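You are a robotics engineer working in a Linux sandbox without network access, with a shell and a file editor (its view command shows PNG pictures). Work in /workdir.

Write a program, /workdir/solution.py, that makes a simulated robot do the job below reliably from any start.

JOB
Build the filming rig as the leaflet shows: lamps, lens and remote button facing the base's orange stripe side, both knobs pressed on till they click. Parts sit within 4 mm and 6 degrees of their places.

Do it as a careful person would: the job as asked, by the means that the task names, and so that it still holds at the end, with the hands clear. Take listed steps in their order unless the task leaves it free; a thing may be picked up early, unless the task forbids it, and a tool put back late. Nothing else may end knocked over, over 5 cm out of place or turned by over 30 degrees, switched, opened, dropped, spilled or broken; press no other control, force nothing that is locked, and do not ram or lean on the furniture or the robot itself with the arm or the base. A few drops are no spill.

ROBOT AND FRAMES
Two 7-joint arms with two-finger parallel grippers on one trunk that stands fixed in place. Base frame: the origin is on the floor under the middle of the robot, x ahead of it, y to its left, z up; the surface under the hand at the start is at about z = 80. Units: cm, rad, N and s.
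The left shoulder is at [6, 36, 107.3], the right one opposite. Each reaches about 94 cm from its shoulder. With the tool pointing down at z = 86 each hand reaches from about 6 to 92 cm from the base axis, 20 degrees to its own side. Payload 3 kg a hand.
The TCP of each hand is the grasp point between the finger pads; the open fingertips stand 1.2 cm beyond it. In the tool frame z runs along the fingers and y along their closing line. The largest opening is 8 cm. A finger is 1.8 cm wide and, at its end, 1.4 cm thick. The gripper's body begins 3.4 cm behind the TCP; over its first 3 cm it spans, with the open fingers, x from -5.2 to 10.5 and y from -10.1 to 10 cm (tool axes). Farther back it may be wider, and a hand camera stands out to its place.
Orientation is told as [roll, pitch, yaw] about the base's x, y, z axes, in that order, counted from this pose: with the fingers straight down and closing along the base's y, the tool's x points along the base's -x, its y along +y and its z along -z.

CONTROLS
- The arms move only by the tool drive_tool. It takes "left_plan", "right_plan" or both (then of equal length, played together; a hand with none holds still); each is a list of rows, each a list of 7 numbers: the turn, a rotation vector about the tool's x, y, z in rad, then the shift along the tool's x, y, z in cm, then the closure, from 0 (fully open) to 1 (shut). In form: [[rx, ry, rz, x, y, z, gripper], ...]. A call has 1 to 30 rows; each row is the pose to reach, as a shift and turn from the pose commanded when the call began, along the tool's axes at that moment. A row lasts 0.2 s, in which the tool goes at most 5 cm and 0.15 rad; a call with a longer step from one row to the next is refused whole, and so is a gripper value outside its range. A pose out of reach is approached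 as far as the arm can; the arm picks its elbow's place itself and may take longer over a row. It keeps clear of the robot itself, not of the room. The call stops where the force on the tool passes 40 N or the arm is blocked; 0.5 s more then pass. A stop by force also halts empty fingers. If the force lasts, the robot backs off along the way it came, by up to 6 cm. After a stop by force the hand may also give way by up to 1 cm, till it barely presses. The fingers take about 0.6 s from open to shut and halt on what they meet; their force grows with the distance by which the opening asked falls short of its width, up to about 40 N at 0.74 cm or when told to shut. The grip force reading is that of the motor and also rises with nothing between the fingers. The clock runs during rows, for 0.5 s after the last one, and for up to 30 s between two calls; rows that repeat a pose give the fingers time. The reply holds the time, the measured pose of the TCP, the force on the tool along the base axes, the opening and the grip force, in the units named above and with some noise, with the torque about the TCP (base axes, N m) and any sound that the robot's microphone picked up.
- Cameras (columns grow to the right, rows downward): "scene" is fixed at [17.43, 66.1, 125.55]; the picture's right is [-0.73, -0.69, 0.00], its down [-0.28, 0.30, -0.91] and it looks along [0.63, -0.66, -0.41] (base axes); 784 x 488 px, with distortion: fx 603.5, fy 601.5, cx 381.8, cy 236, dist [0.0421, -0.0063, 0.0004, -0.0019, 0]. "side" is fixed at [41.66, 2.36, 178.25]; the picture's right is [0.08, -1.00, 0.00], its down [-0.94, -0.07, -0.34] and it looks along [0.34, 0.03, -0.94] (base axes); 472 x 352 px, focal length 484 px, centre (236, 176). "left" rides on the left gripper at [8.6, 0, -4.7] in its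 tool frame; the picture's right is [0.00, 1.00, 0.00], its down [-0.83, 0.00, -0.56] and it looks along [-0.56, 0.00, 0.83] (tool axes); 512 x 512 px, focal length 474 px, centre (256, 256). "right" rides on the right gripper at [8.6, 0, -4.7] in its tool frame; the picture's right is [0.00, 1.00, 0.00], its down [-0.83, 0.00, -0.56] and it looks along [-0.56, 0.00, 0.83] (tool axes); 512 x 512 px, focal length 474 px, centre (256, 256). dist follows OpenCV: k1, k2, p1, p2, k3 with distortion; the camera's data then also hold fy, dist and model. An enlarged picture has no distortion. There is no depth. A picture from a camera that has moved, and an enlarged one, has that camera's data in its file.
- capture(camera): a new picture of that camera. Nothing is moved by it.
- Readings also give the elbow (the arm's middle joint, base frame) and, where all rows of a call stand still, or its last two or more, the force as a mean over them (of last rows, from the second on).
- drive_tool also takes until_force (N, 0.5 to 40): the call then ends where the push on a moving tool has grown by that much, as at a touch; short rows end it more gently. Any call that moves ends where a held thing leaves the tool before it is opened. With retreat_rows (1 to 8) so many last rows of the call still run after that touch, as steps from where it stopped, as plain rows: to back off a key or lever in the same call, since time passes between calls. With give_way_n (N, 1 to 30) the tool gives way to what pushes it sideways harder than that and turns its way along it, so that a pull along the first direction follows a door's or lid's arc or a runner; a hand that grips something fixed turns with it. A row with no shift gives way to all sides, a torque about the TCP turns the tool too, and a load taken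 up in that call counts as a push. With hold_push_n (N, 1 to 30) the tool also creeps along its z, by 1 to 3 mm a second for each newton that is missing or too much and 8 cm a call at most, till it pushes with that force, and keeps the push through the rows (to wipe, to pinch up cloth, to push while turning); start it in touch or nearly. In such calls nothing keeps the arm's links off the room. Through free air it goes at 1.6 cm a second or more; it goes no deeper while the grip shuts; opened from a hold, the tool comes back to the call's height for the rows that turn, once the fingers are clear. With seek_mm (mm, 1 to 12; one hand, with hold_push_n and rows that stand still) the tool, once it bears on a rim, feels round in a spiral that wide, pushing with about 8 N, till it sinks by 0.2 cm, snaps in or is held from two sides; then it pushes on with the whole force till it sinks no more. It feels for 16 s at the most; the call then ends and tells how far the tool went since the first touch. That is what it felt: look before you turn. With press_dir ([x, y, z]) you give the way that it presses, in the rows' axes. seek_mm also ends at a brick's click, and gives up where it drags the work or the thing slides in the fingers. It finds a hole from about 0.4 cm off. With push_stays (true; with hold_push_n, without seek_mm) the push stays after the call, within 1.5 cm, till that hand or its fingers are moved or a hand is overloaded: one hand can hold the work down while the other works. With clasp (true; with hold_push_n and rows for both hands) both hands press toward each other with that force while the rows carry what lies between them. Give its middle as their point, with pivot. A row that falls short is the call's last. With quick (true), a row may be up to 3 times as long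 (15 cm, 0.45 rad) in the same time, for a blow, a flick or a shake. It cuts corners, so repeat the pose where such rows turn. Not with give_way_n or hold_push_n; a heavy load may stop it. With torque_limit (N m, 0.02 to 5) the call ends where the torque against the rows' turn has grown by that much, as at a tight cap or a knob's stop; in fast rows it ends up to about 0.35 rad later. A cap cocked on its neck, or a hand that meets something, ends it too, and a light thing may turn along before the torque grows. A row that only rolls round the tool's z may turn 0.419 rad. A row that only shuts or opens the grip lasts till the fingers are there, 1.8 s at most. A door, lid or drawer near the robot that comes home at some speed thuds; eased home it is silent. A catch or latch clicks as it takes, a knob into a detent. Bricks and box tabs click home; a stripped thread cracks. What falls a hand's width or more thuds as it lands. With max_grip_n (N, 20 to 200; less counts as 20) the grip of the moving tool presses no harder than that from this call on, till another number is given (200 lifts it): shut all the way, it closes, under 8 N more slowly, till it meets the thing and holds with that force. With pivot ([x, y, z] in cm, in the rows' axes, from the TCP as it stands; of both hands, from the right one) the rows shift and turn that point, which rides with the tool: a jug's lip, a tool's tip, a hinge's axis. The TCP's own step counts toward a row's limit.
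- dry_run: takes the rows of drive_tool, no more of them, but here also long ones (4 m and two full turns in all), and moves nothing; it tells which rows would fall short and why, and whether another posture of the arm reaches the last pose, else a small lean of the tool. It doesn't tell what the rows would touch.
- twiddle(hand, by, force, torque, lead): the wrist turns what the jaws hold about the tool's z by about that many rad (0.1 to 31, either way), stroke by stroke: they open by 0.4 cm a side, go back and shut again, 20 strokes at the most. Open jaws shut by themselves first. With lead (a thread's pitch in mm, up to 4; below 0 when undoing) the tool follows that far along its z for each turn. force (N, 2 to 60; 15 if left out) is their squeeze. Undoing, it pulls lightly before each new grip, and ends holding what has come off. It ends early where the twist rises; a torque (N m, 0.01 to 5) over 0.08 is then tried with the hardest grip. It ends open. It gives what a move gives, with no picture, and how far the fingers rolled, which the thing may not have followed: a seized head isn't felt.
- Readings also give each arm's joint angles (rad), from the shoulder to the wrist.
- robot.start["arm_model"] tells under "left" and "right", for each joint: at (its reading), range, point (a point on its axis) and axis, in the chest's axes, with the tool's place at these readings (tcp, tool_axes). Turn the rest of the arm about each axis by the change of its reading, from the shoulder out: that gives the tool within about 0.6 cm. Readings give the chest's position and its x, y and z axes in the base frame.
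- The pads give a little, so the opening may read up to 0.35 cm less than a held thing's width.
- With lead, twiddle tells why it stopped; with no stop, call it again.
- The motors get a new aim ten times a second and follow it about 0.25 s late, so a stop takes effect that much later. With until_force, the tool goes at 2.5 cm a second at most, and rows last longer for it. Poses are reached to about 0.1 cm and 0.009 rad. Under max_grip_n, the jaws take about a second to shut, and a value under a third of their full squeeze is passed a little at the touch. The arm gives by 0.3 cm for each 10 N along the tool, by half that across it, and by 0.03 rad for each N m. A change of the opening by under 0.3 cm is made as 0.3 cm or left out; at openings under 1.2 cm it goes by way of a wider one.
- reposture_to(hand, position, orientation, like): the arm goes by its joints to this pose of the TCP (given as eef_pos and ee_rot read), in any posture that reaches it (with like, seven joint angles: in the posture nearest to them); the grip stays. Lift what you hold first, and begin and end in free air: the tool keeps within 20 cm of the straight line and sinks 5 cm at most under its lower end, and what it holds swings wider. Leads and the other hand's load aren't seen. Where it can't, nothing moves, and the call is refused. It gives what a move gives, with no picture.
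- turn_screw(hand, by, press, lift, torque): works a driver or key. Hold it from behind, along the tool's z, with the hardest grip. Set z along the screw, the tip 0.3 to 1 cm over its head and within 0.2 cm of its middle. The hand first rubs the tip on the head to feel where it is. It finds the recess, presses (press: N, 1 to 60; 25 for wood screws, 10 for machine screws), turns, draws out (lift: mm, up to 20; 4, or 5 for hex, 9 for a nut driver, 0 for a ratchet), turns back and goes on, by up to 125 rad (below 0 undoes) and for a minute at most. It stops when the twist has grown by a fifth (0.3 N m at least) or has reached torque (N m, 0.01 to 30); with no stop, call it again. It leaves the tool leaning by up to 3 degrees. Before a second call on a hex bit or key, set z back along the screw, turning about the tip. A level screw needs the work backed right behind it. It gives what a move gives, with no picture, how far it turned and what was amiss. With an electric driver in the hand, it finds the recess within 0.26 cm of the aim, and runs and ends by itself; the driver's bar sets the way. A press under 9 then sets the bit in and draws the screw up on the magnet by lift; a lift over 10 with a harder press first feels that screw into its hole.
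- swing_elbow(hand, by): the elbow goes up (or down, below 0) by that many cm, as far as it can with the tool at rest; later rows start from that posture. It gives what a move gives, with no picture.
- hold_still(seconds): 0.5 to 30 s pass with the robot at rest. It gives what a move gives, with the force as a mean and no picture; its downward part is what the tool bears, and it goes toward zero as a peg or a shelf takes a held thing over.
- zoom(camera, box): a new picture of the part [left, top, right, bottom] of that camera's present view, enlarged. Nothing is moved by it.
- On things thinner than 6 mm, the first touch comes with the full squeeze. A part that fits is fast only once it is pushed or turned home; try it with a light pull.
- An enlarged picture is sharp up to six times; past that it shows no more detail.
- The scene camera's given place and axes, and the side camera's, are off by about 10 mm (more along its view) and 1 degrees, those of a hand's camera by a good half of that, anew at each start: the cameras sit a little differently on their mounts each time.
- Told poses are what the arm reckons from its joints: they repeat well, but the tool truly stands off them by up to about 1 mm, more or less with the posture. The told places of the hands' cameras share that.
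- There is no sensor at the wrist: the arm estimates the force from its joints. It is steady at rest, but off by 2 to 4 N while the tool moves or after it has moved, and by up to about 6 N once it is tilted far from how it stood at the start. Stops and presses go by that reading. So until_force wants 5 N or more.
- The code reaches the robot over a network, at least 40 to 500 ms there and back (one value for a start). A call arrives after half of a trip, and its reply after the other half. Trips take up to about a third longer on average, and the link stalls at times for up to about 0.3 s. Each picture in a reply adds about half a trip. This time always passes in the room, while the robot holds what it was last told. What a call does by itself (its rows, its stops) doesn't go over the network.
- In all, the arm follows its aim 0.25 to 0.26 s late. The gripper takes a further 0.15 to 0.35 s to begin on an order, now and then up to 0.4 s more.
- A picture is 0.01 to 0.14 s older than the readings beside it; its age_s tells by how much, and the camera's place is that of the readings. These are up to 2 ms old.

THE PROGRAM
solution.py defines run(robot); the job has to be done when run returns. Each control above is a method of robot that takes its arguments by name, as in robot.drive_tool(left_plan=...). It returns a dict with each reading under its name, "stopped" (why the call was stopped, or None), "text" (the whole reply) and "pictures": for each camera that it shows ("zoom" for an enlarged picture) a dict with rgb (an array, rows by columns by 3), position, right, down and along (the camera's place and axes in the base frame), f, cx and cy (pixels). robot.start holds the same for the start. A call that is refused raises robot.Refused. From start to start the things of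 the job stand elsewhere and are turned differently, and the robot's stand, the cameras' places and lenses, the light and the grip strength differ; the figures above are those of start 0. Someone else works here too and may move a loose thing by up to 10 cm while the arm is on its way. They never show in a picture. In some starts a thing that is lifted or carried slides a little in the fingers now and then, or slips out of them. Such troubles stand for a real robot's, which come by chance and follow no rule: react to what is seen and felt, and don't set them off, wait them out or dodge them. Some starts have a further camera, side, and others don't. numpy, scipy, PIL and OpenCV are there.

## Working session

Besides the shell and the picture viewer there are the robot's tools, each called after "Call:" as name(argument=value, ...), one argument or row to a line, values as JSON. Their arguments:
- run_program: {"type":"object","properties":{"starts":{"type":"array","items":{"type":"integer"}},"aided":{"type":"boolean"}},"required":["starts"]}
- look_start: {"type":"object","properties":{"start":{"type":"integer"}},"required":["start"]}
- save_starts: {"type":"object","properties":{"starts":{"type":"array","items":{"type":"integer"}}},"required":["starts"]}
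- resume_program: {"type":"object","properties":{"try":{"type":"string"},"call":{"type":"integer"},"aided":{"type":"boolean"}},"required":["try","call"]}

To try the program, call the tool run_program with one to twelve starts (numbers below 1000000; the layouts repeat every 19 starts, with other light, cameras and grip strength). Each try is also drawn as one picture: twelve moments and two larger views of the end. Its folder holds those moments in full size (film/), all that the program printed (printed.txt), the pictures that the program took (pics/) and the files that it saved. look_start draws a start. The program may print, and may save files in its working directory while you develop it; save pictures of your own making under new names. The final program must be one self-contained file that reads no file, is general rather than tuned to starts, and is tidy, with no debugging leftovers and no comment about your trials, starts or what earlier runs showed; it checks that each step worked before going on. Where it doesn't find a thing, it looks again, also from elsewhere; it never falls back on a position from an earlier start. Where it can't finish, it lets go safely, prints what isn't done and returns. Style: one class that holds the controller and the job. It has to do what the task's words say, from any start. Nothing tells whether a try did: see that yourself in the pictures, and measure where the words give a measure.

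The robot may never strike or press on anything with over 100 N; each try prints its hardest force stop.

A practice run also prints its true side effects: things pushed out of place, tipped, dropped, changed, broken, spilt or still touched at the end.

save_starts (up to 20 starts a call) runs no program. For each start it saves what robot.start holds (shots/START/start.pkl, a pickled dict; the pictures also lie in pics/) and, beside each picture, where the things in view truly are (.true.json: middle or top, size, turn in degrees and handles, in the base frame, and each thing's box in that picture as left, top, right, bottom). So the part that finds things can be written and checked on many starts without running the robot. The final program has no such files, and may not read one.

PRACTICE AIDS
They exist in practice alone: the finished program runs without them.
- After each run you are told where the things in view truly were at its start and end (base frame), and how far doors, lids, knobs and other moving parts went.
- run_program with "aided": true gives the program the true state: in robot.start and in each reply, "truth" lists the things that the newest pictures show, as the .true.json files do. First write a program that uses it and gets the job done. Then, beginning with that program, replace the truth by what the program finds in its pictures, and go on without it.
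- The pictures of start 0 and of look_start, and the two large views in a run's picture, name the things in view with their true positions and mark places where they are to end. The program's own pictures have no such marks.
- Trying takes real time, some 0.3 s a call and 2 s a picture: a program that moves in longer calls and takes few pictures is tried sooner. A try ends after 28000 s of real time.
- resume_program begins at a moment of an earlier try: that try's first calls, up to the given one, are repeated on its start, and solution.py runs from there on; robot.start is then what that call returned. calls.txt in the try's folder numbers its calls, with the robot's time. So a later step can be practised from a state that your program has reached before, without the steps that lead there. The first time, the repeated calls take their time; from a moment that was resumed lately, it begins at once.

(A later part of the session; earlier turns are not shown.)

```bash
cd /workdir && sed -n 1,330p src/e_job.py
```

```text
# ---------------------------------------------------------------- the robot and the job

class RigBuilder:
    """Drives the arms, keeps the map of where things are, and works through the steps.

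    Whatever goes amiss raises RuntimeError; build then looks at how things stand and plans on from there.
    """

    def __init__(self, robot):
        self.robot, self.reading = robot, robot.start
        self.hands = [self.new_hand('left', 1), self.new_hand('right', -1)]
        self.working = self.hands[1]
        self.things, self.rig, self.racks, self.room = [], {}, [], []
        self.failed_moves, self.mirages = [], []
        self.floor, self.mat, self.clicks = 80.5, None, 0

    # ------------------------------------------------------------ arms

    def new_hand(self, name, side):
        hand = Record(name=name, side=side, opening=8, load=None, grip=None, span=0)
        hand.aim = self.tool(hand)
        hand.mount = hand.eye = inverse(hand.aim) @ self.camera_pose(self.robot.start['pictures'][name])
        chest = frame(np.transpose(self.reading['chest axes']), self.reading['chest position'])
        hand.shoulder = apply(chest, np.array(self.reading['arm_model'][name]['point'][0]))
        hand.home = shift([40, side * 45, 114]) @ DOWN
        return hand

    @staticmethod
    def camera_pose(data):
        axes = Rotation.from_matrix(np.c_[data['right'], data['down'], data['along']])
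        return frame(axes.as_matrix(), data['position'])

    def tool(self, hand):
        rotation = Rotation.from_euler('xyz', self.reading[f'{hand.name}_ee_rot']).as_matrix()
        return frame(rotation, self.reading[f'{hand.name}_eef_pos']) @ DOWN

    def width(self, hand):
        return self.reading[f'{hand.name}_grip_width']

    def rows(self, hand, poses):
        steps = difference(inverse(hand.aim) @ poses, np.eye(4))
        for before, turned in zip(steps[:, 3:], steps[1:, 3:]):
            if norm(turned - before) > np.pi:
                turned -= 2 * np.pi * unit(turned)
        closure = np.full(len(steps), 1 - np.clip(hand.opening / 8, 0, 1))
        return {f'{hand.name}_plan': np.c_[steps[:, 3:], steps[:, :3], closure].tolist()}

    def drive(self, hand, poses, **options):
        """Sends the tool through the poses, one a row. False if it was stopped on the way."""
        arrived = True
        while len(poses) and arrived:
            count = np.argmax(np.r_[norm(difference(poses[:30], hand.aim)[:, 3:]), 9] > 2.2)
            self.reading = self.robot.drive_tool(**self.rows(hand, poses[:count]), **options)
            self.clicks += bool(re.search('heard:.*(snap|click)', self.reading['text']))
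            arrived = not self.reading['stopped'] and 'out of reach' not in self.reading['text']
            hand.aim, poses = poses[count - 1] if arrived else self.tool(hand), poses[count:]
            if hand.load:
                self.mind_load(hand)
        return arrived

    def mind_load(self, hand):
        part = hand.load
        part.pose = self.tool(hand) @ hand.grip
        if self.width(hand) < 0.6 * hand.span - 0.05 or 'left the tool' in (self.reading['stopped'] or ''):
            hand.load, part.lost = None, True
            raise RuntimeError(f'the {part.kind} slipped out of the fingers')

    def glide(self, hand, *stops, pace=4.6, settle=0):
        if not self.drive(hand, path(hand, [hand.aim, *stops, *stops[-1:] * settle], pace)):
            raise RuntimeError(f'the {hand.name} hand was stopped on its way')

    def feel(self, hand, goal, force, pace=0.3, settle=0):
        """Moves straight to goal until the tool meets that force. False if it did."""
        return self.drive(hand, path(hand, [hand.aim, goal, *[goal] * settle], pace), until_force=force)

    def jaws(self, hand, opening):
        hand.opening = min(opening, 8)
        self.drive(hand, hand.aim[None])

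    def known(self, *but):
        return [thing for thing in self.things if not thing.lost and all(thing is not other for other in but)]

    def gaps(self, hand, tools):
        obstacles, width = self.known(hand.load) + self.room, self.width(hand)
        if not hand.load:
            return clearance(tools, hand_form(*sorted([width, hand.opening])), obstacles)
        return np.minimum(clearance(tools, hand_form(width, width), obstacles),
                          clearance(tools @ hand.grip, hand.load.form, obstacles))

    def switch_to(self, hand):
        if self.working is not hand:
            self.travel(self.working, self.working.home, 0)
            self.working = hand

    def travel(self, hand, goal, settle=2):
        """Takes the hand to goal by the lowest way that is clear, once the other hand is out of the way."""
        self.switch_to(hand)
        ends, routes = np.array([hand.aim, within_reach(hand, goal)]), []
        at_ends = np.minimum(self.gaps(hand, ends) - 0.15, 2)
        for lift in (None, 0, 2, 4, 7, 10, 14, 18):
            over = [] if lift is None else within_reach(hand, raised(ends, ends[:, 2, 3].max() + lift - ends[:, 2, 3]))
            poses = path(hand, [ends[0], *over, ends[1]], 1, 0.06)
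            wanted = (at_ends + 0.15 * norm(poses[:, None, :3, 3] - ends[:, :3, 3])).min(1)
            routes.append(((self.gaps(hand, poses) - np.minimum(wanted, 2)).min(), [*over, ends[1]]))
            if routes[-1][0] > 0:
                break
        self.glide(hand, *max(routes, key=lambda route: route[0])[1], settle=settle)

    def unwind(self, hand):
        """Takes the hand home and the arm back to its first posture, if its upper arm has wound itself round."""
        joints = f'{hand.name}_joint angles'
        if abs(self.reading[joints][2]) > 1.5:
            self.drive(hand, path(hand, [hand.aim, within_reach(hand, raised(hand.aim, 114 - hand.aim[2, 3]))]))
            self.drive(hand, path(hand, [hand.aim, hand.home]))
            self.reading = self.robot.reposture_to(hand=hand.name, position=hand.home[:3, 3].tolist(),
                                                   orientation=[0, 0, 0], like=self.robot.start[joints])
            hand.aim = hand.home

    def can_follow(self, hand, stops):
        self.switch_to(hand)
        self.unwind(hand)
        poses = path(hand, [hand.aim, *stops], 60, 0.8)
        return 'every row is in reach' in self.robot.dry_run(**self.rows(hand, poses))['text']

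    # ------------------------------------------------------------ looking

    def look(self, hand):
        data = self.robot.zoom(camera=hand.name, box=[0, 0, 512, 512])['pictures']['zoom']
        picture = picture_from(data)
        picture.hand, picture.opening = hand, self.width(hand)
        picture.tool = self.camera_pose(data) @ inverse(hand.mount)
        hand.aim = nudge(picture.tool, np.clip(difference(hand.aim, picture.tool) / 2, -SLACK, SLACK))
        return self.located(picture)

    @staticmethod
    def located(picture):
        """Gives the picture its camera's place, and marks what the fingers hide."""
        fingers = boxes(*finger_boxes(picture.opening, picture.opening + 0.1))
        picture.camera, picture.fingers = picture.tool @ picture.hand.eye, [Record(form=fingers, pose=picture.tool)]
        picture.free = picture.framed & ~silhouette(picture, picture.tool, fingers.solids)
        return picture

    def view(self, hand, point, yaw, pitch, distance, opening=8):
        """A picture of point from this far, with the tool turned by yaw and pitch (degrees)."""
        tool = turn(np.radians(yaw) * Z) @ turn(np.radians(pitch) * Y) @ DOWN
        camera = tool @ hand.eye
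        hand.opening = opening
        self.travel(hand, shift(point - distance * camera[:3, 2] - camera[:3, 3]) @ tool)
        return self.look(hand)

    def add(self, kind, pose, cov, lost=False):
        self.things.append(Record(kind=kind, form=SHAPES[kind], pose=pose, cov=cov, lost=lost, step=None))
        return self.things[-1]

    def survey(self):
        """Finds the base, calibrates both hand cameras on it, and finds all else."""
        pictures, base = [], None
        for hand in self.hands:
            side = hand.side
            pictures += [self.view(hand, np.array([54, side * y - 3, self.floor]), 0, 8, 48) for y in (33, 6)]
            if not base:
                place = self.find_base(hand, pictures)
                base = self.rig['base'] = self.add('base', place.pose, place.cov)
            for point, yaw, pitch, distance, opening in (((0, 0, 0), 40, -5, 36, 4.5), ((0, 0, 0), -55, 5, 36, 4.5),
                                                         ((-1, 25, 3), -65, 0, 40, 8), ((-1, 27, 3), 35, 0, 40, 8)):
                point = apply(base.pose, np.multiply(point, [1, side, 1]))
                pictures.append(self.view(hand, point, side * yaw, pitch, distance, opening))
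        self.calibrate(base, pictures)
        pictures = [self.located(picture) for picture in pictures]
        self.find_mat(base, pictures)
        pictures = [picture for picture in pictures if picture.opening > 6]
        for kind in ('narrow rack', 'wide rack'):
            places = search(pictures, SHAPES[kind], self.floor, self.things, UPRIGHT, self.in_front)
            self.racks += [self.add(kind, place.pose, place.cov) for place in places[:1] if place.quality > 0.4]
        for step in STEPS:
            self.add(step.kind, base.pose, base.cov, lost=True)
        for kind, part in PARTS.items():
            if part.racked:
                self.pick_out(kind, pictures, 0.38, (0.4, UPRIGHT, self.in_rack))
            self.pick_out(kind, pictures, 0.38, (0, FLAT if kind in ('battery', 'knob') else UPRIGHT, self.in_front))

    def find_base(self, hand, pictures):
        for y in (-10, 15, -30, 35, None):
            places = search(pictures, SHAPES['base'], self.floor, [], UPRIGHT)
            if places and places[0].quality > 0.42:
                return places[0]
            if y is not None:
                pictures = [self.view(hand, np.array([72, y, self.floor]), 0, 0, 50)]
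        raise RuntimeError('the base is not to be seen')

    def calibrate(self, base, pictures):
        """Fits the cameras' mounts and the base's pose to how the base and the fingers appear in the pictures."""
        flat = shift([*base.pose[:2, 3], self.floor]) @ turn(Z * np.arctan2(base.pose[1, 0], base.pose[0, 0]))
        spread = np.array([1, 1, 1, 0.01, 0.01, 0.01] * 2 + [9, 9, 0.5, 0.002, 0.002, 1])
        change = np.zeros(18)

        def strain(change):
            eyes = {hand.name: nudge(hand.mount, part) for hand, part in zip(self.hands, np.split(change, 3))}
            misses = [whiten @ difference(picture.tool @ eyes[picture.hand.name] @ relative,
                                          nudge(flat, change[12:]) if is_base else picture.tool)
                      for picture, is_base, relative, whiten in sightings]
            return np.concatenate([change / spread, *misses])

        for base_doubt, finger_doubt in ((0.9, None), (0.25, 0.35), (0.15, 0.1)):
            sightings = []
            for picture in pictures:
                picture.camera, picture.free, picture.fingers = picture.tool @ picture.hand.eye, picture.framed, []
                beliefs = [(base.form, base.pose, doubt(base_doubt, 0.015), doubt(0.05, 0.0015))]
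                if finger_doubt and picture.opening < 6:
                    beliefs.append((fingertips(picture.opening), picture.tool, doubt(finger_doubt, 0.01),
                                    doubt(0.01, 0.01)))
                for form, pose, cov, noise in beliefs:
                    found = observe(picture, form, Record(pose=pose, cov=cov))
                    if found and found.quality > 0.5 and found.share > 0.4:
                        sightings.append((picture, form is base.form, inverse(picture.camera) @ found.pose,
                                          inverse(np.linalg.cholesky(found.cov + noise))))
            change = least_squares(strain, change, x_scale=spread, loss='soft_l1', f_scale=2).x
            for hand, part in zip(self.hands, np.split(change, 3)):
                hand.eye = nudge(hand.mount, part)
            base.pose, base.cov = nudge(flat, change[12:]), doubt(0.04, 0.002)
        if any(sum(entry[0].hand is hand for entry in sightings) < 3 for hand in self.hands):
            raise RuntimeError('the hand cameras could not be calibrated')
        self.floor = base.pose[2, 3]

    def find_mat(self, base, pictures):
        mat = self.mat = Record(form=SHAPES['mat'], pose=base.pose, cov=doubt((1.5, 1.5, 0.01), (0.001, 0.001, 0.02)))
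        for picture in pictures:
            found = fit(picture, mat.form, mat.pose, mat, [base], (1.5, 0.8, 0.4, 0.2))
            if found:
                mat.pose, mat.cov = found.pose, found.cov + doubt((0.3, 0.3, 0.001), 0.0005)
        self.room = [mat, *surroundings(mat.pose)]

    def in_front(self, points):
        return (apply(inverse(self.mat.pose), points)[..., 0] < 21) & (points[..., 0] > 25)

    def in_rack(self, points):
        lowered = points * [1, 1, 0] + (self.floor + 1) * Z
        return np.any([inside(rack, lowered) for rack in self.racks] + [points[..., 0] < 0], 0)

    def support(self, point):
        """The height of the mat or the table under a point."""
        return self.floor if inside(self.mat, point * [1, 1, 0] + (self.floor - 0.25) * Z) else self.floor - 0.5

    def pick_out(self, kind, pictures, least, *guesses):
        """Gives the lost parts of a kind the best places that the pictures bear out, if of the least quality.

        A guess tells how high over the mat to search, in which rests, and where.
        """
        missing = [thing for thing in self.things if thing.kind == kind and thing.lost]
        places = [place for height, rests, allowed in guesses if missing
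                  for place in search(pictures, SHAPES[kind], self.floor + height, self.known(), rests, allowed)]
        for place in sorted(places, key=lambda place: -place.evidence * (1 if abs(place.pose[2, 2]) > 0.9 else 0.6)):
            place.kind, middle = kind, apply(place.pose, place.form.middle)
            disproved = sum(other == kind and norm(middle - spot) < 1.5 for other, spot in self.mirages)
            self.settle(place)
            if missing and place.quality > least + 0.15 * disproved and self.could_rest(place):
                part = missing.pop(0)
                part.pose, part.cov, part.lost = place.pose, place.cov, False

    def could_rest(self, part):
        """Does a part, so placed, lie on the mat or the table or lean on something, and pass through nothing?"""
        middle, solid = apply(part.pose, part.form.middle), self.known(*self.racks * PARTS[part.kind].racked)
        low = middle[2] - self.support(middle) < part.form.half[np.abs(part.pose[2, :3]).argmax()] + 0.8
        return clearance(part.pose[None], part.form, solid) > -0.7 and (
            low or clearance(part.pose[None], part.form, self.known()) < 0.4)

    def settle(self, part):
        """Where a loose part lies about flat on the mat or the table, or stands in a rack, takes it to be exactly so."""
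        if PARTS[part.kind].turns == ROUND and norm(part.pose[:2, 2]) > 0.1:
            part.pose = part.pose @ turn(Z * np.arctan2(part.pose[2, 1], part.pose[2, 0]))
        upward, middle = np.abs(part.pose[2, :3]).argmax(), apply(part.pose, part.form.middle)
        racked = PARTS[part.kind].racked and upward == 2 and self.in_rack(middle)
        miss = np.r_[self.support(middle) + 0.4 * racked + part.form.half[upward] - middle[2],
                     np.cross(part.pose[:3, upward], Z)[:2] * np.sign(part.pose[2, upward])]
        slopes = np.array([np.r_[Z, np.cross(middle - part.pose[:3, 3], Z)], np.r_[0 * X, X], np.r_[0 * X, Y]])
        spread = slopes @ part.cov @ slopes.T + np.diag([0.04, *[0.05 if racked else 0.004] * 2]) ** 2
        if abs(miss[0]) < 0.3 + 2 * spread[0, 0] ** 0.5 and norm(miss[1:]) < 0.04 + 3 * norm(np.diag(spread)[1:] ** 0.5):
            gain = part.cov @ slopes.T @ inverse(spread)
            part.pose, part.cov = nudge(part.pose, gain @ miss), part.cov - gain @ slopes @ part.cov

    def track(self, picture, thing, *doubts):
        """Brings a thing's pose up to date, with those of the parts that it bears, looking wider by each doubt in turn.

        False if it isn't there, None if too little of its place shows.
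        """
        best = None
        for cov in doubts:
            found = observe(picture, thing.form, Record(pose=thing.pose, cov=cov), self.known(thing))
            if found and found.share > 0.15 and (not best or found.quality > max(best.quality + 0.1, 0.5)):
                best = found
            if not best or best.quality > 0.7:
                break
        if best and best.quality > 0.38:
            self.carry_along(thing, best.pose @ inverse(thing.pose))
            thing.cov = best.cov
        return best and bool(best.quality > 0.38)

    def carry_along(self, thing, motion):
        thing.pose = motion @ thing.pose
        for part in self.things:
            if part.step and self.rig.get(part.step.parent) is thing:
                self.carry_along(part, motion)

    def track_rig(self, picture, parent):
        """Tracks the base, and then the part of the rig that is to bear another."""
        base = self.rig['base']
        seen = self.track(picture, base, doubt(0.08, 0.002), doubt((0.8, 0.8, 0.08), (0.002, 0.002, 0.06)))
        if parent is base:
            return seen
        return self.track(picture, parent, parent.cov + doubt(0.05, 0.012), doubt(0.2, 0.025))

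    def track_load(self, picture, hand):
        """Measures how the part sits in the fingers, where it may have slid or swung about their closing line."""
        part, axes = hand.load, np.kron(np.eye(2), picture.tool[:3, :3])
        part.pose = picture.tool @ hand.grip
        if PARTS[part.kind].squeeze:
            unsquash = np.diag([1, hand.span / (picture.opening + 0.08), 1, 1])
            picture = Record(**{**vars(picture), 'camera': picture.tool @ unsquash @ hand.eye})
        seen = self.track(picture, part, *(
            axes @ doubt((slide, 0.04, slide), (0.015, swing, 0.015), hand.grip[:3, 3]) @ axes.T
            for slide, swing in ((0.12, 0.03), (0.6, 0.2), (0.6, 0.7))))
        hand.grip = inverse(picture.tool) @ part.pose
        return seen

    def disprove(self, part):
        part.lost = True
        self.mirages.append((part.kind, apply(part.pose, part.form.middle)))

    def find_again(self, part):
        """Looks for a lost part around where it was last known, then over the whole table."""
```

```bash
cd /workdir && sed -n 331,660p src/e_job.py; cat dev/harness.py
```

```text
        last, middle = apply(part.pose, part.form.middle), self.mat.pose[:3, 3]
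        spots = [(last, (-40, 30))] + [(middle + [x, y, 0], (-30, 30)) for x in (0, -22) for y in (0, 28, -28)]
        spots.sort(key=lambda spot: norm(spot[0] - last))
        guesses = [(0, FLAT, self.in_front), (1.8, FLAT, self.in_front), (0, ASKEW, self.in_front)]
        pictures = []
        for point, yaws in spots:
            hand = self.hands[int(point[1] < 0)]
            pictures += [self.view(hand, np.r_[point[:2], self.floor], hand.side * yaw, 0, 40) for yaw in yaws]
            self.pick_out(part.kind, pictures[-2:], 0.5, *guesses)
            if not part.lost:
                return
        self.pick_out(part.kind, pictures, 0.36, *guesses)
        if part.lost:
            raise LookupError(f'the {part.kind} is not to be found')

    def is_seated(self, part, step):
        seat = self.rig[step.parent].pose @ step.seat
        miss = difference(nearest_alike(part.kind, part.pose, seat), seat)
        return norm(miss[:3]) < 0.55 and norm(miss[3:]) < 0.14

    def inspect(self):
        """Looks at the rig from two sides, and strikes off the steps whose parts are not in their seats."""
        base, hand = self.rig['base'], self.working
        pictures = [self.view(hand, apply(base.pose, np.array([0, y, 8])), -10 * y, 0, 36) for y in (5, -5)]
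        if not any([self.track_rig(picture, base) for picture in pictures]):
            self.carry_along(base, self.find_base(hand, pictures).pose @ inverse(base.pose))
        sightings = {step.name: [self.track(picture, self.rig[step.name], doubt(0.1, 0.025), doubt((0.3, 0.3, 1), 0.08))
                                 for picture in pictures] for step in STEPS
                     if step.name in self.rig and not step.clicks and not (step.parent == 'base' and self.bears(step))}
        for name, seen in reversed(sightings.items()):
            part = self.rig[name]
            if not self.bears(part.step):
                part.lost = False in seen and not any(seen)
                if part.lost or not self.is_seated(part, part.step):
                    part.step = None
                    del self.rig[name]

    def bears(self, step):
        return any(other.parent == step.name and other.name in self.rig for other in STEPS)

    # ------------------------------------------------------------ planning

    def free_spots(self, part):
        """Spots on the mat and the table, in front of the base, with room for the part."""
        spots = apply(self.mat.pose, np.array([[x, y, 0] for y in (0, 11, -11, 22, -22) for x in (-9.5, -20)]))
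        room = boxes((*[norm(part.form.half[:2])] * 2, (0, 9)))
        spots = spots[np.argsort(clearance(shift(spots), room, self.known(part)) < 1, kind='stable')[:4]]
        return [np.r_[spot[:2], self.support(spot)] for spot in spots]

    def stations(self, part, step):
        """Where a part can be put down to be taken anew: each a joint or None, the part's poses there, and their costs."""
        form, turns = part.form, PARTS[part.kind].turns
        upright = abs(part.pose[2, 2]) > 0.8 if PARTS[part.kind].either_end else part.pose[2, 2] > 0.8
        for rest in RESTS[:1] if upright else RESTS[[0, 3] if turns > 2 else [0, 1, 3, 4]]:
            halves = np.abs(rest[:3, :3]) @ form.half
            yaws = turn(np.outer(np.arange(0, 6.28 / turns if rest[2, 2] > 0.5 else 6.28, np.pi / 4), Z))
            poses = shift(np.array(self.free_spots(part)) + halves[2] * Z)[:, None] @ yaws @ rest @ shift(-form.middle)
            poses = poses.reshape(-1, 4, 4)
            if halves[2] < 8 * halves[:2].min():
                yield None, poses[clearance(poses, form, self.known(part)) > 0.5], 1 + 0.05 * (halves[2] / halves.min()) ** 2
        for other in STEPS:
            if PARTS[other.kind] is PARTS[step.kind] and other.kind != step.kind and other.name not in self.rig:
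                yield other, (self.rig[other.parent].pose @ other.seat)[None], 2

    def rise(self, part):
        """How far a part has to be lifted to be clear of its rack or seat."""
        heights = np.arange(2.5, 7.1, 0.5)
        return heights[np.argmax(clearance(raised(part.pose, heights), part.form, self.known(part)) > 0.3)]

    def options(self, part, step):
        """The moves that bring a part toward its seat, directly or by way of a station, with their total costs."""
        alike, ways, obstacles = symmetries(part.kind), grasps(part.kind), self.known(part) + self.room
        yaws, seat, holder = alike[:PARTS[part.kind].turns], self.rig[step.parent].pose @ step.seat, self.working

        def effort(poses, copies, way, wanted, rise, lean_cost):
            wanted = np.broadcast_to(wanted, (2, len(way.poses)))
            costs = efforts(self.hands, (poses[:, None] @ copies).reshape(-1, 4, 4), way, wanted, obstacles, rise, lean_cost)
            return costs.reshape(2, len(poses), len(copies), -1)

        def putting(joint, poses, way, wanted):
            return effort(poses, yaws, way, wanted, *((joint.depth + 1, 5) if joint else (2.5, 2)))

        def moves(joint, poses, onward):
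            for way, take in takes:
                put = putting(joint, poses, way, np.isfinite(take).any(1)) + np.reshape(onward, (-1, 1, 1))
                totals = take.min(1) + put.min((1, 2))
                for h, g in np.argwhere(np.isfinite(totals)):
                    spot, yaw = divmod(put[h, ..., g].argmin(), len(yaws))
                    move = Record(hand=self.hands[h], part=part, joint=joint, width=way.width, grasp=way.poses[g],
                                  alike=alike[take[h, :, g].argmin()], place=poses[spot] @ yaws[yaw])
                    move.cost = totals[h, g] + 1.5 * sum(
                        old.hand is move.hand and old.part is part and old.joint is joint
                        and norm(difference(old.grasp, move.grasp)[3:]) < 0.2 for old in self.failed_moves)
                    yield move

        if holder.load is part:
            takes = [(Record(width=holder.span, poses=inverse(holder.grip)[None]),
                      np.array([[[0 if hand is holder else np.inf]] for hand in self.hands]))]
        else:
            takes = [(way, effort(part.pose[None], alike, way, True, self.rise(part), 2)[:, 0] + way.costs) for way in ways]
        found = list(moves(step, seat[None], 0))
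        if min((move.cost for move in found), default=9) > 3:
            fits = [putting(step, seat[None], way, True).min((1, 2)) + way.costs for way in ways]
            for joint, poses, cost in self.stations(part, step):
                if len(poses):
                    onward = [(effort(poses, alike, way, np.isfinite(fit), 2.5, 2) + fit[:, None, None]).min((0, 2, 3))
                              for way, fit in zip(ways, fits)]
                    found += moves(joint, poses, cost + np.minimum(np.min(onward, 0), 30 - 5 * poses[:, 2, 2]))
        return found

    def plan(self, step):
        """The cheapest move toward this step that the arm can follow."""
        load = self.working.load
        parts = [load] if load else [thing for thing in self.known() if thing.kind == step.kind and not thing.step]
        for move in sorted((move for part in parts for move in self.options(part, step)), key=lambda m: m.cost)[:30]:
            hand, take, put = move.hand, move.part.pose @ move.alike @ move.grasp, move.place @ move.grasp
            over = [within_reach(hand, raised(tool, max(108 - tool[2, 3], 0))) for tool in (take, put)]
            if self.can_follow(hand, [over[0], take, over[0], over[1], put]):
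                return move
        if load:
            self.set_down(self.working)
        for part in parts * (not load):
            self.disprove(part)
        raise RuntimeError(f'no grasp brings the {step.kind} to its place')

    # ------------------------------------------------------------ handling

    def clasp(self, hand, part, width):
        """Shuts the fingers. False if they don't meet the part's width."""
        squeeze = PARTS[part.kind].squeeze
        self.jaws(hand, width - squeeze if squeeze else 0)
        return max(width - 0.3 - (squeeze or 0), 0.1) < self.width(hand) < width + 0.25

    def take(self, move):
        """Looks closely at the part, grasps it and lifts it clear. False if it isn't where the move has it."""
        hand, part = move.hand, move.part
        part.pose = planned = part.pose @ move.alike
        hand.opening = min(move.width + 1.3, 8)
        self.travel(hand, part.pose @ move.grasp @ shift(-7 * Z))
        lever = -planned[:3, :3] @ part.form.middle
        seen = self.track(self.look(hand), part, part.cov + doubt(0.15, 0.04, lever),
                          part.cov + doubt((1, 1, 0.2), (0.05, 0.05, 0.3), lever))
        if seen is False:
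            self.disprove(part)
            return False
        self.settle(part)
        part.pose = nearest_alike(part.kind, part.pose, planned)
        goal, rise = part.pose @ move.grasp, self.rise(part)
        if not close(goal, planned @ move.grasp, 1):
            return False
        self.glide(hand, within_reach(hand, goal @ shift(-2.5 * Z), 0.3), pace=2.5)
        if not self.feel(hand, goal, 10, 0.5) and norm(difference(hand.aim, goal)[:3]) > 0.4:
            raise RuntimeError(f'the fingers do not get round the {part.kind}')
        if not self.clasp(hand, part, move.width):
            self.let_go(hand, move.width)
            raise RuntimeError(f'the fingers missed the {part.kind}')
        hand.load, hand.grip, hand.span = part, inverse(move.grasp), move.width
        upward = part.pose[:3, 2] if part.pose[2, 2] > 0.99 else Z
        self.glide(hand, shift(rise * upward) @ hand.aim, pace=1.3)
        return True

    def let_go(self, hand, width):
        hand.load, hand.opening = None, min(width + 1.2, 8)
        self.drive(hand, path(hand, [hand.aim, self.tool(hand)]))
        self.glide(hand, *within_reach(hand, hand.aim @ shift([-3 * Z, -7 * Z]), 0.3), pace=2.3, settle=2)

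    def stand(self, hand, place):
        """Puts the part that the hand holds down on the mat or the table."""
        part = hand.load
        self.travel(hand, raised(place, 3) @ inverse(hand.grip))
        if self.track_load(self.look(hand), hand) is not False:
            self.glide(hand, raised(place, 1.5) @ inverse(hand.grip), pace=2)
        self.feel(hand, raised(place, -0.6) @ inverse(hand.grip), 6)
        self.let_go(hand, hand.span)
        part.cov = doubt(0.15, 0.03)
        part.lost = self.track(self.look(hand), part, part.cov, doubt(0.6, 0.2)) is False
        self.settle(part)

    def set_down(self, hand):
        """Puts the part down on a free spot, on the face that is lowest."""
        part = hand.load
        upward = np.abs(part.pose[2, :3]).argmax()
        pose = turn(tipping(part.pose[:3, upward] * np.sign(part.pose[2, upward]), Z)) @ part.pose
        middle = self.free_spots(part)[0] + part.form.half[upward] * Z
        self.stand(hand, shift(middle - apply(pose, part.form.middle)) @ pose)

    def insert(self, hand, joint, place):
        """Slides the part that the hand holds into its seat, feeling for the mouth where it meets the rim.

        False if the part or its seat turns out to be placed so differently that the move needs planning anew.
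        """
        part, parent = hand.load, self.rig[joint.parent]
        seat = inverse(parent.pose) @ place

        def tool_over(gap):
            return parent.pose @ shift(joint.aside * X + (joint.depth + gap) * Z) @ seat @ inverse(hand.grip)

        def height():
            return (inverse(parent.pose @ seat) @ part.pose)[2, 3]

        planned = tool_over(1)
        self.travel(hand, tool_over(4.5))
        for reach in (None, 3, 4, 6):
            picture = self.look(hand)
            seen = self.track_load(picture, hand), self.track_rig(picture, parent)
            if seen[0] is False or (seen[1] is False and not reach):
                self.set_down(hand)
                raise RuntimeError(f'the {part.kind} or the {joint.parent} is not where it was')
            if not close(tool_over(1), planned, 0.8):
                return False
            if reach:
                axis, mouth = parent.pose[:3, 2], apply(parent.pose @ seat, (joint.depth + 0.5) * Z)
                start = frame(hand.aim[:3, :3], mouth - picture.tool[:3, :3] @ hand.grip[:3, 3])
                self.drive(hand, shift(-np.outer(np.arange(0, joint.depth + 1.3, 0.25), axis)) @ start, until_force=8)
                if height() > 0.5:
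                    self.drive(hand, np.array([hand.aim] * 2), hold_push_n=10, seek_mm=reach,
                               press_dir=(-axis @ hand.aim[:3, :3]).tolist())
                    hand.aim = shift(-0.5 * axis) @ self.tool(hand)
                if height() < max(0.5, joint.depth - 0.8):
                    return True
                self.glide(hand, shift((joint.depth + 1.5 - height()) * axis) @ hand.aim, pace=1)
            if not self.feel(hand, tool_over(1), 10, 0.5, settle=2):
                break
        raise RuntimeError(f'the {part.kind} does not go into its seat')

    def press_knob(self, hand, axis, clicks):
        """Presses the knob that the hand holds till it clicks; failing that, presses on its top with the fingertips."""
        knob = hand.load
        if self.clicks == clicks:
            self.feel(hand, shift(-1.8 * axis) @ hand.aim, 28, 0.2)
        if self.clicks == clicks:
            self.let_go(hand, hand.span)
            self.jaws(hand, 0)
            top = frame(hand.aim[:3, :3], apply(knob.pose, 1.5 * Z) - 1.15 * hand.aim[:3, 2])
            self.glide(hand, shift(1.2 * axis) @ top, pace=2)
            self.feel(hand, shift(-2.5 * axis) @ top, 35, 0.2)
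            self.glide(hand, shift(1.2 * axis) @ top, pace=1)
        if self.clicks == clicks:
            raise RuntimeError('the knob does not click')

    def fit_part(self, move, step):
        """Seats the part that the hand holds, lets go of it, and looks whether it stays."""
        hand, part, joint, clicks = move.hand, move.part, move.joint, self.clicks
        parent = self.rig[joint.parent]
        if not self.insert(hand, joint, move.place):
            return
        if joint.clicks:
            self.press_knob(hand, parent.pose[:3, 2], clicks)
        part.pose, part.cov = parent.pose @ joint.seat, doubt(0.1, 0.03)
        if joint is step:
            part.step, self.rig[step.name] = step, part
        self.let_go(hand, move.width)
        picture = self.look(hand)
        self.track_rig(picture, self.rig['base'])
        seen = self.track(picture, part, part.cov, doubt((0.3, 0.3, 1), 0.08))
        if not joint.clicks and (seen is False or not self.is_seated(part, joint)):
            raise RuntimeError(f'the {part.kind} does not seem to be in its seat')
        self.failed_moves.clear()

    def advance(self, step):
        """Makes one move toward this step."""
        for part in self.things:
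            if part.lost:
                self.find_again(part)
        move = self.plan(step)
        try:
            if move.hand.load or self.take(move):
                if move.joint:
                    self.fit_part(move, step)
                else:
                    self.stand(move.hand, move.place)
        except RuntimeError:
            self.failed_moves += [move] * (not move.part.lost)
            raise

    def recover(self):
        """Backs the hand away from whatever went amiss; with free fingers, looks whether the rig has suffered."""
        hand = self.working
        away = raised(hand.aim, 2) if hand.load else hand.aim @ shift(-4 * Z)
        self.feel(hand, within_reach(hand, away), 20, 0.5)
        if not hand.load:
            self.inspect()

    def open_steps(self):
        return [step for step in STEPS if step.name not in self.rig]

    def build(self):
        self.survey()
        setbacks, shaken = 0, False
        for _ in range(90):
            try:
                if shaken:
                    self.recover()
                shaken = False
                if self.open_steps():
                    self.advance(self.open_steps()[0])
                if not self.open_steps():
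                    self.inspect()
                    if not self.open_steps():
                        return
            except (RuntimeError, self.robot.Refused) as trouble:
                setbacks, shaken = setbacks + 1, True
                print(f'Setback: {trouble}.')
                if setbacks > 15:
                    break
        raise RuntimeError('too many setbacks')

    def withdraw(self):
        """Puts down what is still held, and takes the hand clear."""
        hand = self.working
        if hand.load:
            self.set_down(hand)
        self.travel(hand, hand.home)


def run(robot):
    builder = RigBuilder(robot)
    for task in (builder.build, builder.withdraw):
        try:
            task()
        except (RuntimeError, LookupError, robot.Refused) as trouble:
            print(f'Stopped: {trouble}.')
    undone = ', '.join(step.name for step in builder.open_steps())
    print(f'Not done: {undone}.' if undone else 'The rig is built.')


# ================================================================ DEV HARNESS
import pickle as _pk, time as _tm, traceback as _tb
np.set_printoptions(precision=3, suppress=True, linewidth=200)
_LOG = []; _F = [None]; _B = [None]; _N = [0]
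def _w(*a):
    b = _B[0]
    if _F[0]: print(f"[{b.reading.get('time_s', 0):6.1f} c{_N[0]}]", *a, file=_F[0], flush=True)
def _snapthing(t): return dict(kind=t.kind, pose=t.pose.copy(), cov=t.cov, lost=t.lost, step=t.step and t.step.name)
def _state(b):
    return dict(things=[_snapthing(t) for t in b.things], floor=b.floor, mat=b.mat and b.mat.pose,
                hands=[{k: (v if k != 'load' else v and [t is v for t in b.things].index(True)) for k, v in vars(h).items()} for h in b.hands], working=b.working and b.working.name)
class _Spy:
    def __init__(s, r): s._r = r; s.start = r.start; s.Refused = r.Refused
    def __getattr__(s, n):
        f = getattr(s._r, n)
        def g(**k):
            _N[0] += 1
            try: r = f(**k)
            except Exception as e: _w('REFUSED', n, str(e)[:300]); raise
            if n == 'zoom':
                d = dict(r['pictures']['zoom']); d['jpg'] = cv2.imencode('.png', d.pop('rgb'))[1]
                _LOG.append(dict(data=d, cam=k['camera'], call=_N[0], state=_state(_B[0]), width=_B[0].reading[k['camera'] + '_grip_width'], fits=[], truth=r.get('truth')))
                _w('picture', len(_LOG) - 1)
            elif n == 'dry_run':
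                if 'every row is in reach' not in r['text']: _w('dry', r['text'][:260].replace('\n', ' '))
            else:
                h = k.get('hand') or ('left' if 'left_plan' in k else 'right')
                o = {a: b for a, b in k.items() if not a.endswith('_plan') and a != 'press_dir'}
                extra = [l for l in r['text'].split('\n') if any(w in l for w in ('sound', 'heard', 'click', 'thud', 'first touch', 'short'))]
                _w(n[:5], h[0], len(k.get(h + '_plan', [])), o or '', r[h + '_eef_pos'], 'F', r[h + '_contact_force'], 'w', r[h + '_grip_width'], 'j', np.round(r[h + '_joint angles'], 1).tolist(), (r['stopped'] or '')[:50], *extra)
            return r
        return g
def _wrap(name, after=None):
    f = getattr(RigBuilder, name)
    def g(self, *a, **k):
        t0 = _tm.process_time()
        try: r = f(self, *a, **k)
        except Exception as e:
            _w('EXC in', name, repr(e)); raise
        if after: after(self, r, _tm.process_time() - t0, *a)
        return r
    setattr(RigBuilder, name, g)
_obs = observe
def observe(picture, form, belief, others=()):
    r = _obs(picture, form, belief, others)
    kind = next((k for k, v in SHAPES.items() if v is form), 'fingers')
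    if _B[0] and _B[0].mat is not None:
        d = r and difference(r.pose, belief.pose)
        _w('  obs', kind, r and f'q{r.quality:.2f} s{r.share:.2f} d{d[:3].round(2)} {np.degrees(d[3:]).round(1)} sd{np.sqrt(np.diag(r.cov))[:3].round(2)}')
        if _LOG: _LOG[-1]['fits'].append(dict(kind=kind, prior=belief.pose, cov=belief.cov, pose=r and r.pose, q=r and r.quality))
    return r
def _deg(p): return np.degrees(difference(p, np.eye(4))[3:]).round(1)
def _after_survey(b, r, t):
    _w('survey cpu', round(t), 'floor', round(b.floor, 3), 'mat', b.mat.pose[:3, 3], 'eyes', *[difference(h.eye, h.mount) for h in b.hands])
    for t in b.things: _w('  ', t.kind, 'LOST' if t.lost else (apply(t.pose, t.form.middle).round(2), _deg(t.pose)))
def _after_plan(b, m, t, step):
    o = [(np.degrees(bearing(m.hand, p)[0][:2]).round(), round(np.degrees(bearing(m.hand, p)[1])), round(float(spare_reach(m.hand, p)), 1)) for p in (m.part.pose @ m.alike @ m.grasp, m.place @ m.grasp)]
    _w('PLAN', step.name, m.hand.name, f'cost {m.cost:.1f} w{m.width}', '' if m.joint is step else 'STATION ' + (m.joint.name if m.joint else str(m.place[:3, 3].round())), m.grasp[:3, 3], *o[0], '->', *o[1], f'cpu {t:.1f}')
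def _after_step(b, r, t, step):
    if step.name in b.rig:
        seat = b.rig[step.parent].pose @ step.seat
        d = difference(nearest_alike(step.kind, b.rig[step.name].pose, seat), seat)
        _w('DONE', step.name, d[:3].round(2), np.degrees(d[3:]).round(1), 'abs', apply(b.rig[step.name].pose, SHAPES[step.kind].middle).round(2), _deg(b.rig[step.name].pose))
def _after_find(b, r, t, part):
    _w('FOUND', part.kind, apply(part.pose, part.form.middle).round(2), _deg(part.pose), 'cpu', round(t))
def _after_inspect(b, r, t):
    _w('INSPECTED open', [s.name for s in b.open_steps()][:3], 'lost', [t.kind for t in b.things if t.lost])
_NAMES = {'base': 'rig base', 'lamp': 'lamp head', 'battery': 'battery pack'}
def _true(t):
    tr = _LOG and _LOG[-1]['truth']
    if not tr: return ''
    tr = tr['things'] if isinstance(tr, dict) else tr
    m = apply(t.pose, t.form.middle); c = [x for x in tr if _NAMES.get(t.kind, t.kind) in x['name']]
    if not c: return 'no truth'
    x = min(c, key=lambda x: norm(m - x['centre'])); e = m - x['centre']
    return f"err {e.round(2)} tilt {x['tilt']}/{np.degrees(np.arccos(np.clip(t.pose[2, 2], -1, 1))):.0f}" + (' BIG' if norm(e) > .45 else '')
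def _after_track(b, r, t, picture, thing, *d):
    if b.mat is not None and _true(thing): _w('  trk', thing.kind, r, _true(thing))
_wrap('track', _after_track)
_wrap('survey', _after_survey); _wrap('plan', _after_plan); _wrap('advance', _after_step); _wrap('find_again', _after_find); _wrap('inspect', _after_inspect)
for _n in ('take', 'insert', 'stand', 'press_knob', 'recover', 'set_down'): _wrap(_n, (lambda n: lambda b, r, t, *a: _w('<', n, r if isinstance(r, (bool, np.bool_)) else ''))(_n))
_init = RigBuilder.__init__
def _newinit(self, robot):
    _B[0] = self; _init(self, _Spy(robot))
RigBuilder.__init__ = _newinit
_run = run
def run(robot):
    _F[0] = open('trace.txt', 'w')
    try: _run(robot)
    except Exception:
        _w(_tb.format_exc()); print('FAILED', _tb.format_exc()[-400:])
    finally:
        b = _B[0]
        _pk.dump(dict(log=_LOG, end=_state(b)), open('log.pkl', 'wb'))
        print('time', b.reading['time_s'], 'done', len(b.rig) - 1)
```

```bash
cd /workdir && ls runs | tail -12 && grep -nE "PLAN|DONE|EXC in [^a]|FOUND|INSPECT|BIG" runs/016_start4/trace.txt | cut -c1-200
```

```text
014_start13
014_start14
014_start18
014_start2
014_start3
014_start4
014_start6
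015_start6
016_start0
016_start2
016_start3
016_start4
48:[  81.3 c28] PLAN microphone left cost 0.6 w1.8  [0.  0.  5.9] [-0.  1.] -23 5.3 -> [ 0. -0.] -30 12.0 cpu 0.5
79:[ 106.6 c42] DONE microphone [-0.04  0.    0.02] [-0.1 -0.1 -0. ] abs [69.75 10.55 85.75] [-0.1 -0.1 -0. ]
81:[ 111.2 c44] PLAN remote right cost 1.1 w3  [0.  0.  4.2] [-0. -1.] 0 19.8 -> [ 0. -0.] 0 7.8 cpu 0.2
112:[ 134.6 c58] DONE remote [0.   0.04 0.02] [-0.1 -0.5 -0.1] abs [69.7  -0.56 84.77] [-0.2 -0.6 -0.1]
113:[ 134.6 c59] PLAN windshield right cost 0.9 w3.4  [0.  0.  3.3] [ 4. -6.] 37 9.3 -> [-0. -7.] 0 3.7 cpu 0.2
148:[ 161.4 c73] DONE windshield [ 0.05  0.02 -0.07] [-0.  -0.2 -0. ] abs [69.71 10.66 88.71] [-0.  -0.3 -0. ]
150:[ 166.8 c75] PLAN right post left cost 0.8 w1.58  [0.  0.  9.3] [ 0. -7.] 0 25.7 -> [-0. -7.] 0 2.7 cpu 0.6
181:[ 191.6 c89] DONE right post [-0.02  0.06  0.02] [ 0.2 -0.2  1.4] abs [74.11 -6.02 87.64] [ 0.2 -0.2  1.5]
182:[ 191.6 c90] PLAN short post left cost 1.0 w1.58  [0.  0.  5.9] [-1. -7.] -2 19.7 -> [-7. -0.] -90 6.8 cpu 0.5
213:[ 219.2 c104] DONE short post [ 0.05 -0.01  0.  ] [-0.  -0.  -0.7] abs [74.25  4.9  85.59] [-0.  -0.  -0.7]
214:[ 219.2 c105] PLAN left post left cost 0.5 w1.58  [0.  0.  9.3] [ 0. -0.] 1 11.4 -> [-0.  0.] 0 9.4 cpu 0.3
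245:[ 244.5 c119] DONE left post [-0.01 -0.    0.01] [-0.1 -0.3 -0.1] abs [74.11 15.95 87.64] [-0.1 -0.3 -0.1]
246:[ 244.5 c120] PLAN cradle left cost 1.1 w6.2  [0.  0.  3.4] [0. 0.] 0 4.6 -> [-0. -0.] -1 5.7 cpu 0.6
281:[ 271.6 c134] DONE cradle [ 0.06 -0.01 -0.04] [-0.5  0.7 -0.1] abs [74.19  4.97 89.05] [ 0.1  0.1 -0.7]
283:[ 276.8 c136] PLAN camera right cost 1.7 w5.38  [0.  0.  3.4] [-0. -7.] 0 17.9 -> [-0. -7.] -1 3.0 cpu 0.4
319:[ 301.9 c150] DONE camera [ 0.01 -0.    0.02] [-0.2  0.5  0.1] abs [73.88  5.03 91.94] [-0.2  0.5 -0.7]
321:[ 307.4 c152] PLAN right lamp left cost 0.9 w5.6  [0. 0. 5.] [ 0. -7.] 0 26.7 -> [ 0. -7.] 1 2.3 cpu 0.9
358:[ 334.3 c166] DONE right lamp [ 0.01 -0.02  0.01] [-0.6  0.4 -0.2] abs [74.75 -6.03 94.44] [-0.   0.1  1. ]
359:[ 334.3 c167] PLAN left lamp left cost 0.5 w5.6  [0. 0. 5.] [ 0. -0.] 0 14.3 -> [-0. -0.] 0 9.3 cpu 0.4
396:[ 362.2 c181] DONE left lamp [ 0.02 -0.   -0.01] [ 0.   0.6 -0.2] abs [74.78 15.97 94.44] [-0.   0.1 -0.4]
398:[ 376.2 c183] PLAN right battery right cost 1.5 w3.8  [0.7 0.  4.3] [ 0. -0.] 72 29.7 -> [-0.  0.] 1 3.0 cpu 9.6
435:[ 403.1 c197] DONE right battery [ 0.01 -0.01 -0.01] [ 0.4  0.2 -0.2] abs [76.39 -5.92 93.99] [0.4 0.3 0.7]
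436:[ 403.1 c198] PLAN left battery right cost 8.0 w3.8 STATION [52.  5. 80.] [0.7 0.  4.3] [ 16. -18.] 41 39.8 -> [-47. -47.] 135 15.6 cpu 9.3
460:[ 444.6 c214] PLAN left battery left cost 1.2 w3.8  [0.7 0.  4.3] [ 0. -0.] -45 24.6 -> [-0.  0.] 0 6.2 cpu 0.6
496:[ 470.8 c228] DONE left battery [ 0.18 -0.02 -0.25] [0.1 3.3 0.2] abs [76.62 15.93 93.65] [ 0.1  3.5 -0. ]
501:[ 484.4 c233] PLAN orange filter right cost 5.0 w0.3  [ 0.  -0.8  7.9] [34.  2.] 89 8.4 -> [34. -0.] 90 2.5 cpu 1.4
537:[ 512.8 c247] DONE orange filter [0.04 0.   0.  ] [ 0.1  2.2 -0.2] abs [73.1  16.01 95.3 ] [-0.1  3.5 -0.8]
538:[ 512.8 c248] PLAN blue filter right cost 2.2 w0.3  [0.  0.  7.9] [0. 4.] 89 11.4 -> [-0.  0.] 91 6.3 cpu 0.5
574:[ 542.1 c262] DONE blue filter [0.06 0.01 0.01] [-0.4  2.   0.1] abs [73.16 -6.01 95.38] [-0.4  4.3  0.1]
576:[ 548.9 c264] PLAN right knob left cost 2.6 w1.8  [0.62 0.   1.7 ] [  3. -15.] 12 27.9 -> [ -0. -13.] 0 2.6 cpu 1.6
606:[ 567.7 c275] PLAN right knob left cost 1.7 w1.8  [0.442 0.013 1.815] [  0. -12.] 0 1.9 -> [  0. -24.] 0 5.8 cpu 0.2
618:[ 571.3 c278] PLAN right knob left cost 1.6 w1.8  [0.7   0.013 1.49 ] [ -0. -24.] 0 4.7 -> [  0. -12.] 0 2.1 cpu 0.2
651:[ 588.9 c287] DONE right knob [ 0.02 -0.02  0.03] [ 0.1 -0.1 -0. ] abs [74.86 -6.04 97.88] [0.1 3.4 0.1]
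652:[ 588.9 c288] PLAN left knob left cost 1.7 w1.8  [0.  0.  1.7] [ 0. -0.] -8 18.0 -> [-0.  1.] 0 7.7 cpu 0.6
656:[ 594.9 c290]   trk knob True err [ -6.38  46.97 -16.69] tilt 3/0 BIG
667:[ 604.5 c296]   trk knob True err [-0.2  21.95  5.34] tilt 3/1 BIG
678:[ 609.3 c298]   trk knob True err [ 0.13 21.89  1.84] tilt 3/3 BIG
693:[ 619.5 c303]   trk knob True err [ 0.07 21.97 -0.03] tilt 3/3 BIG
694:[ 619.5 c303] DONE left knob [-0.    0.04 -0.01] [-0.3 -0.4  0. ] abs [74.87 15.97 97.87] [-0.3  3.1 -0.1]
739:[ 627.9 c307]   trk battery None err [ 0.44 -0.23 -0.37] tilt 3/7 BIG
755:[ 627.9 c307] INSPECTED open [] lost []
```

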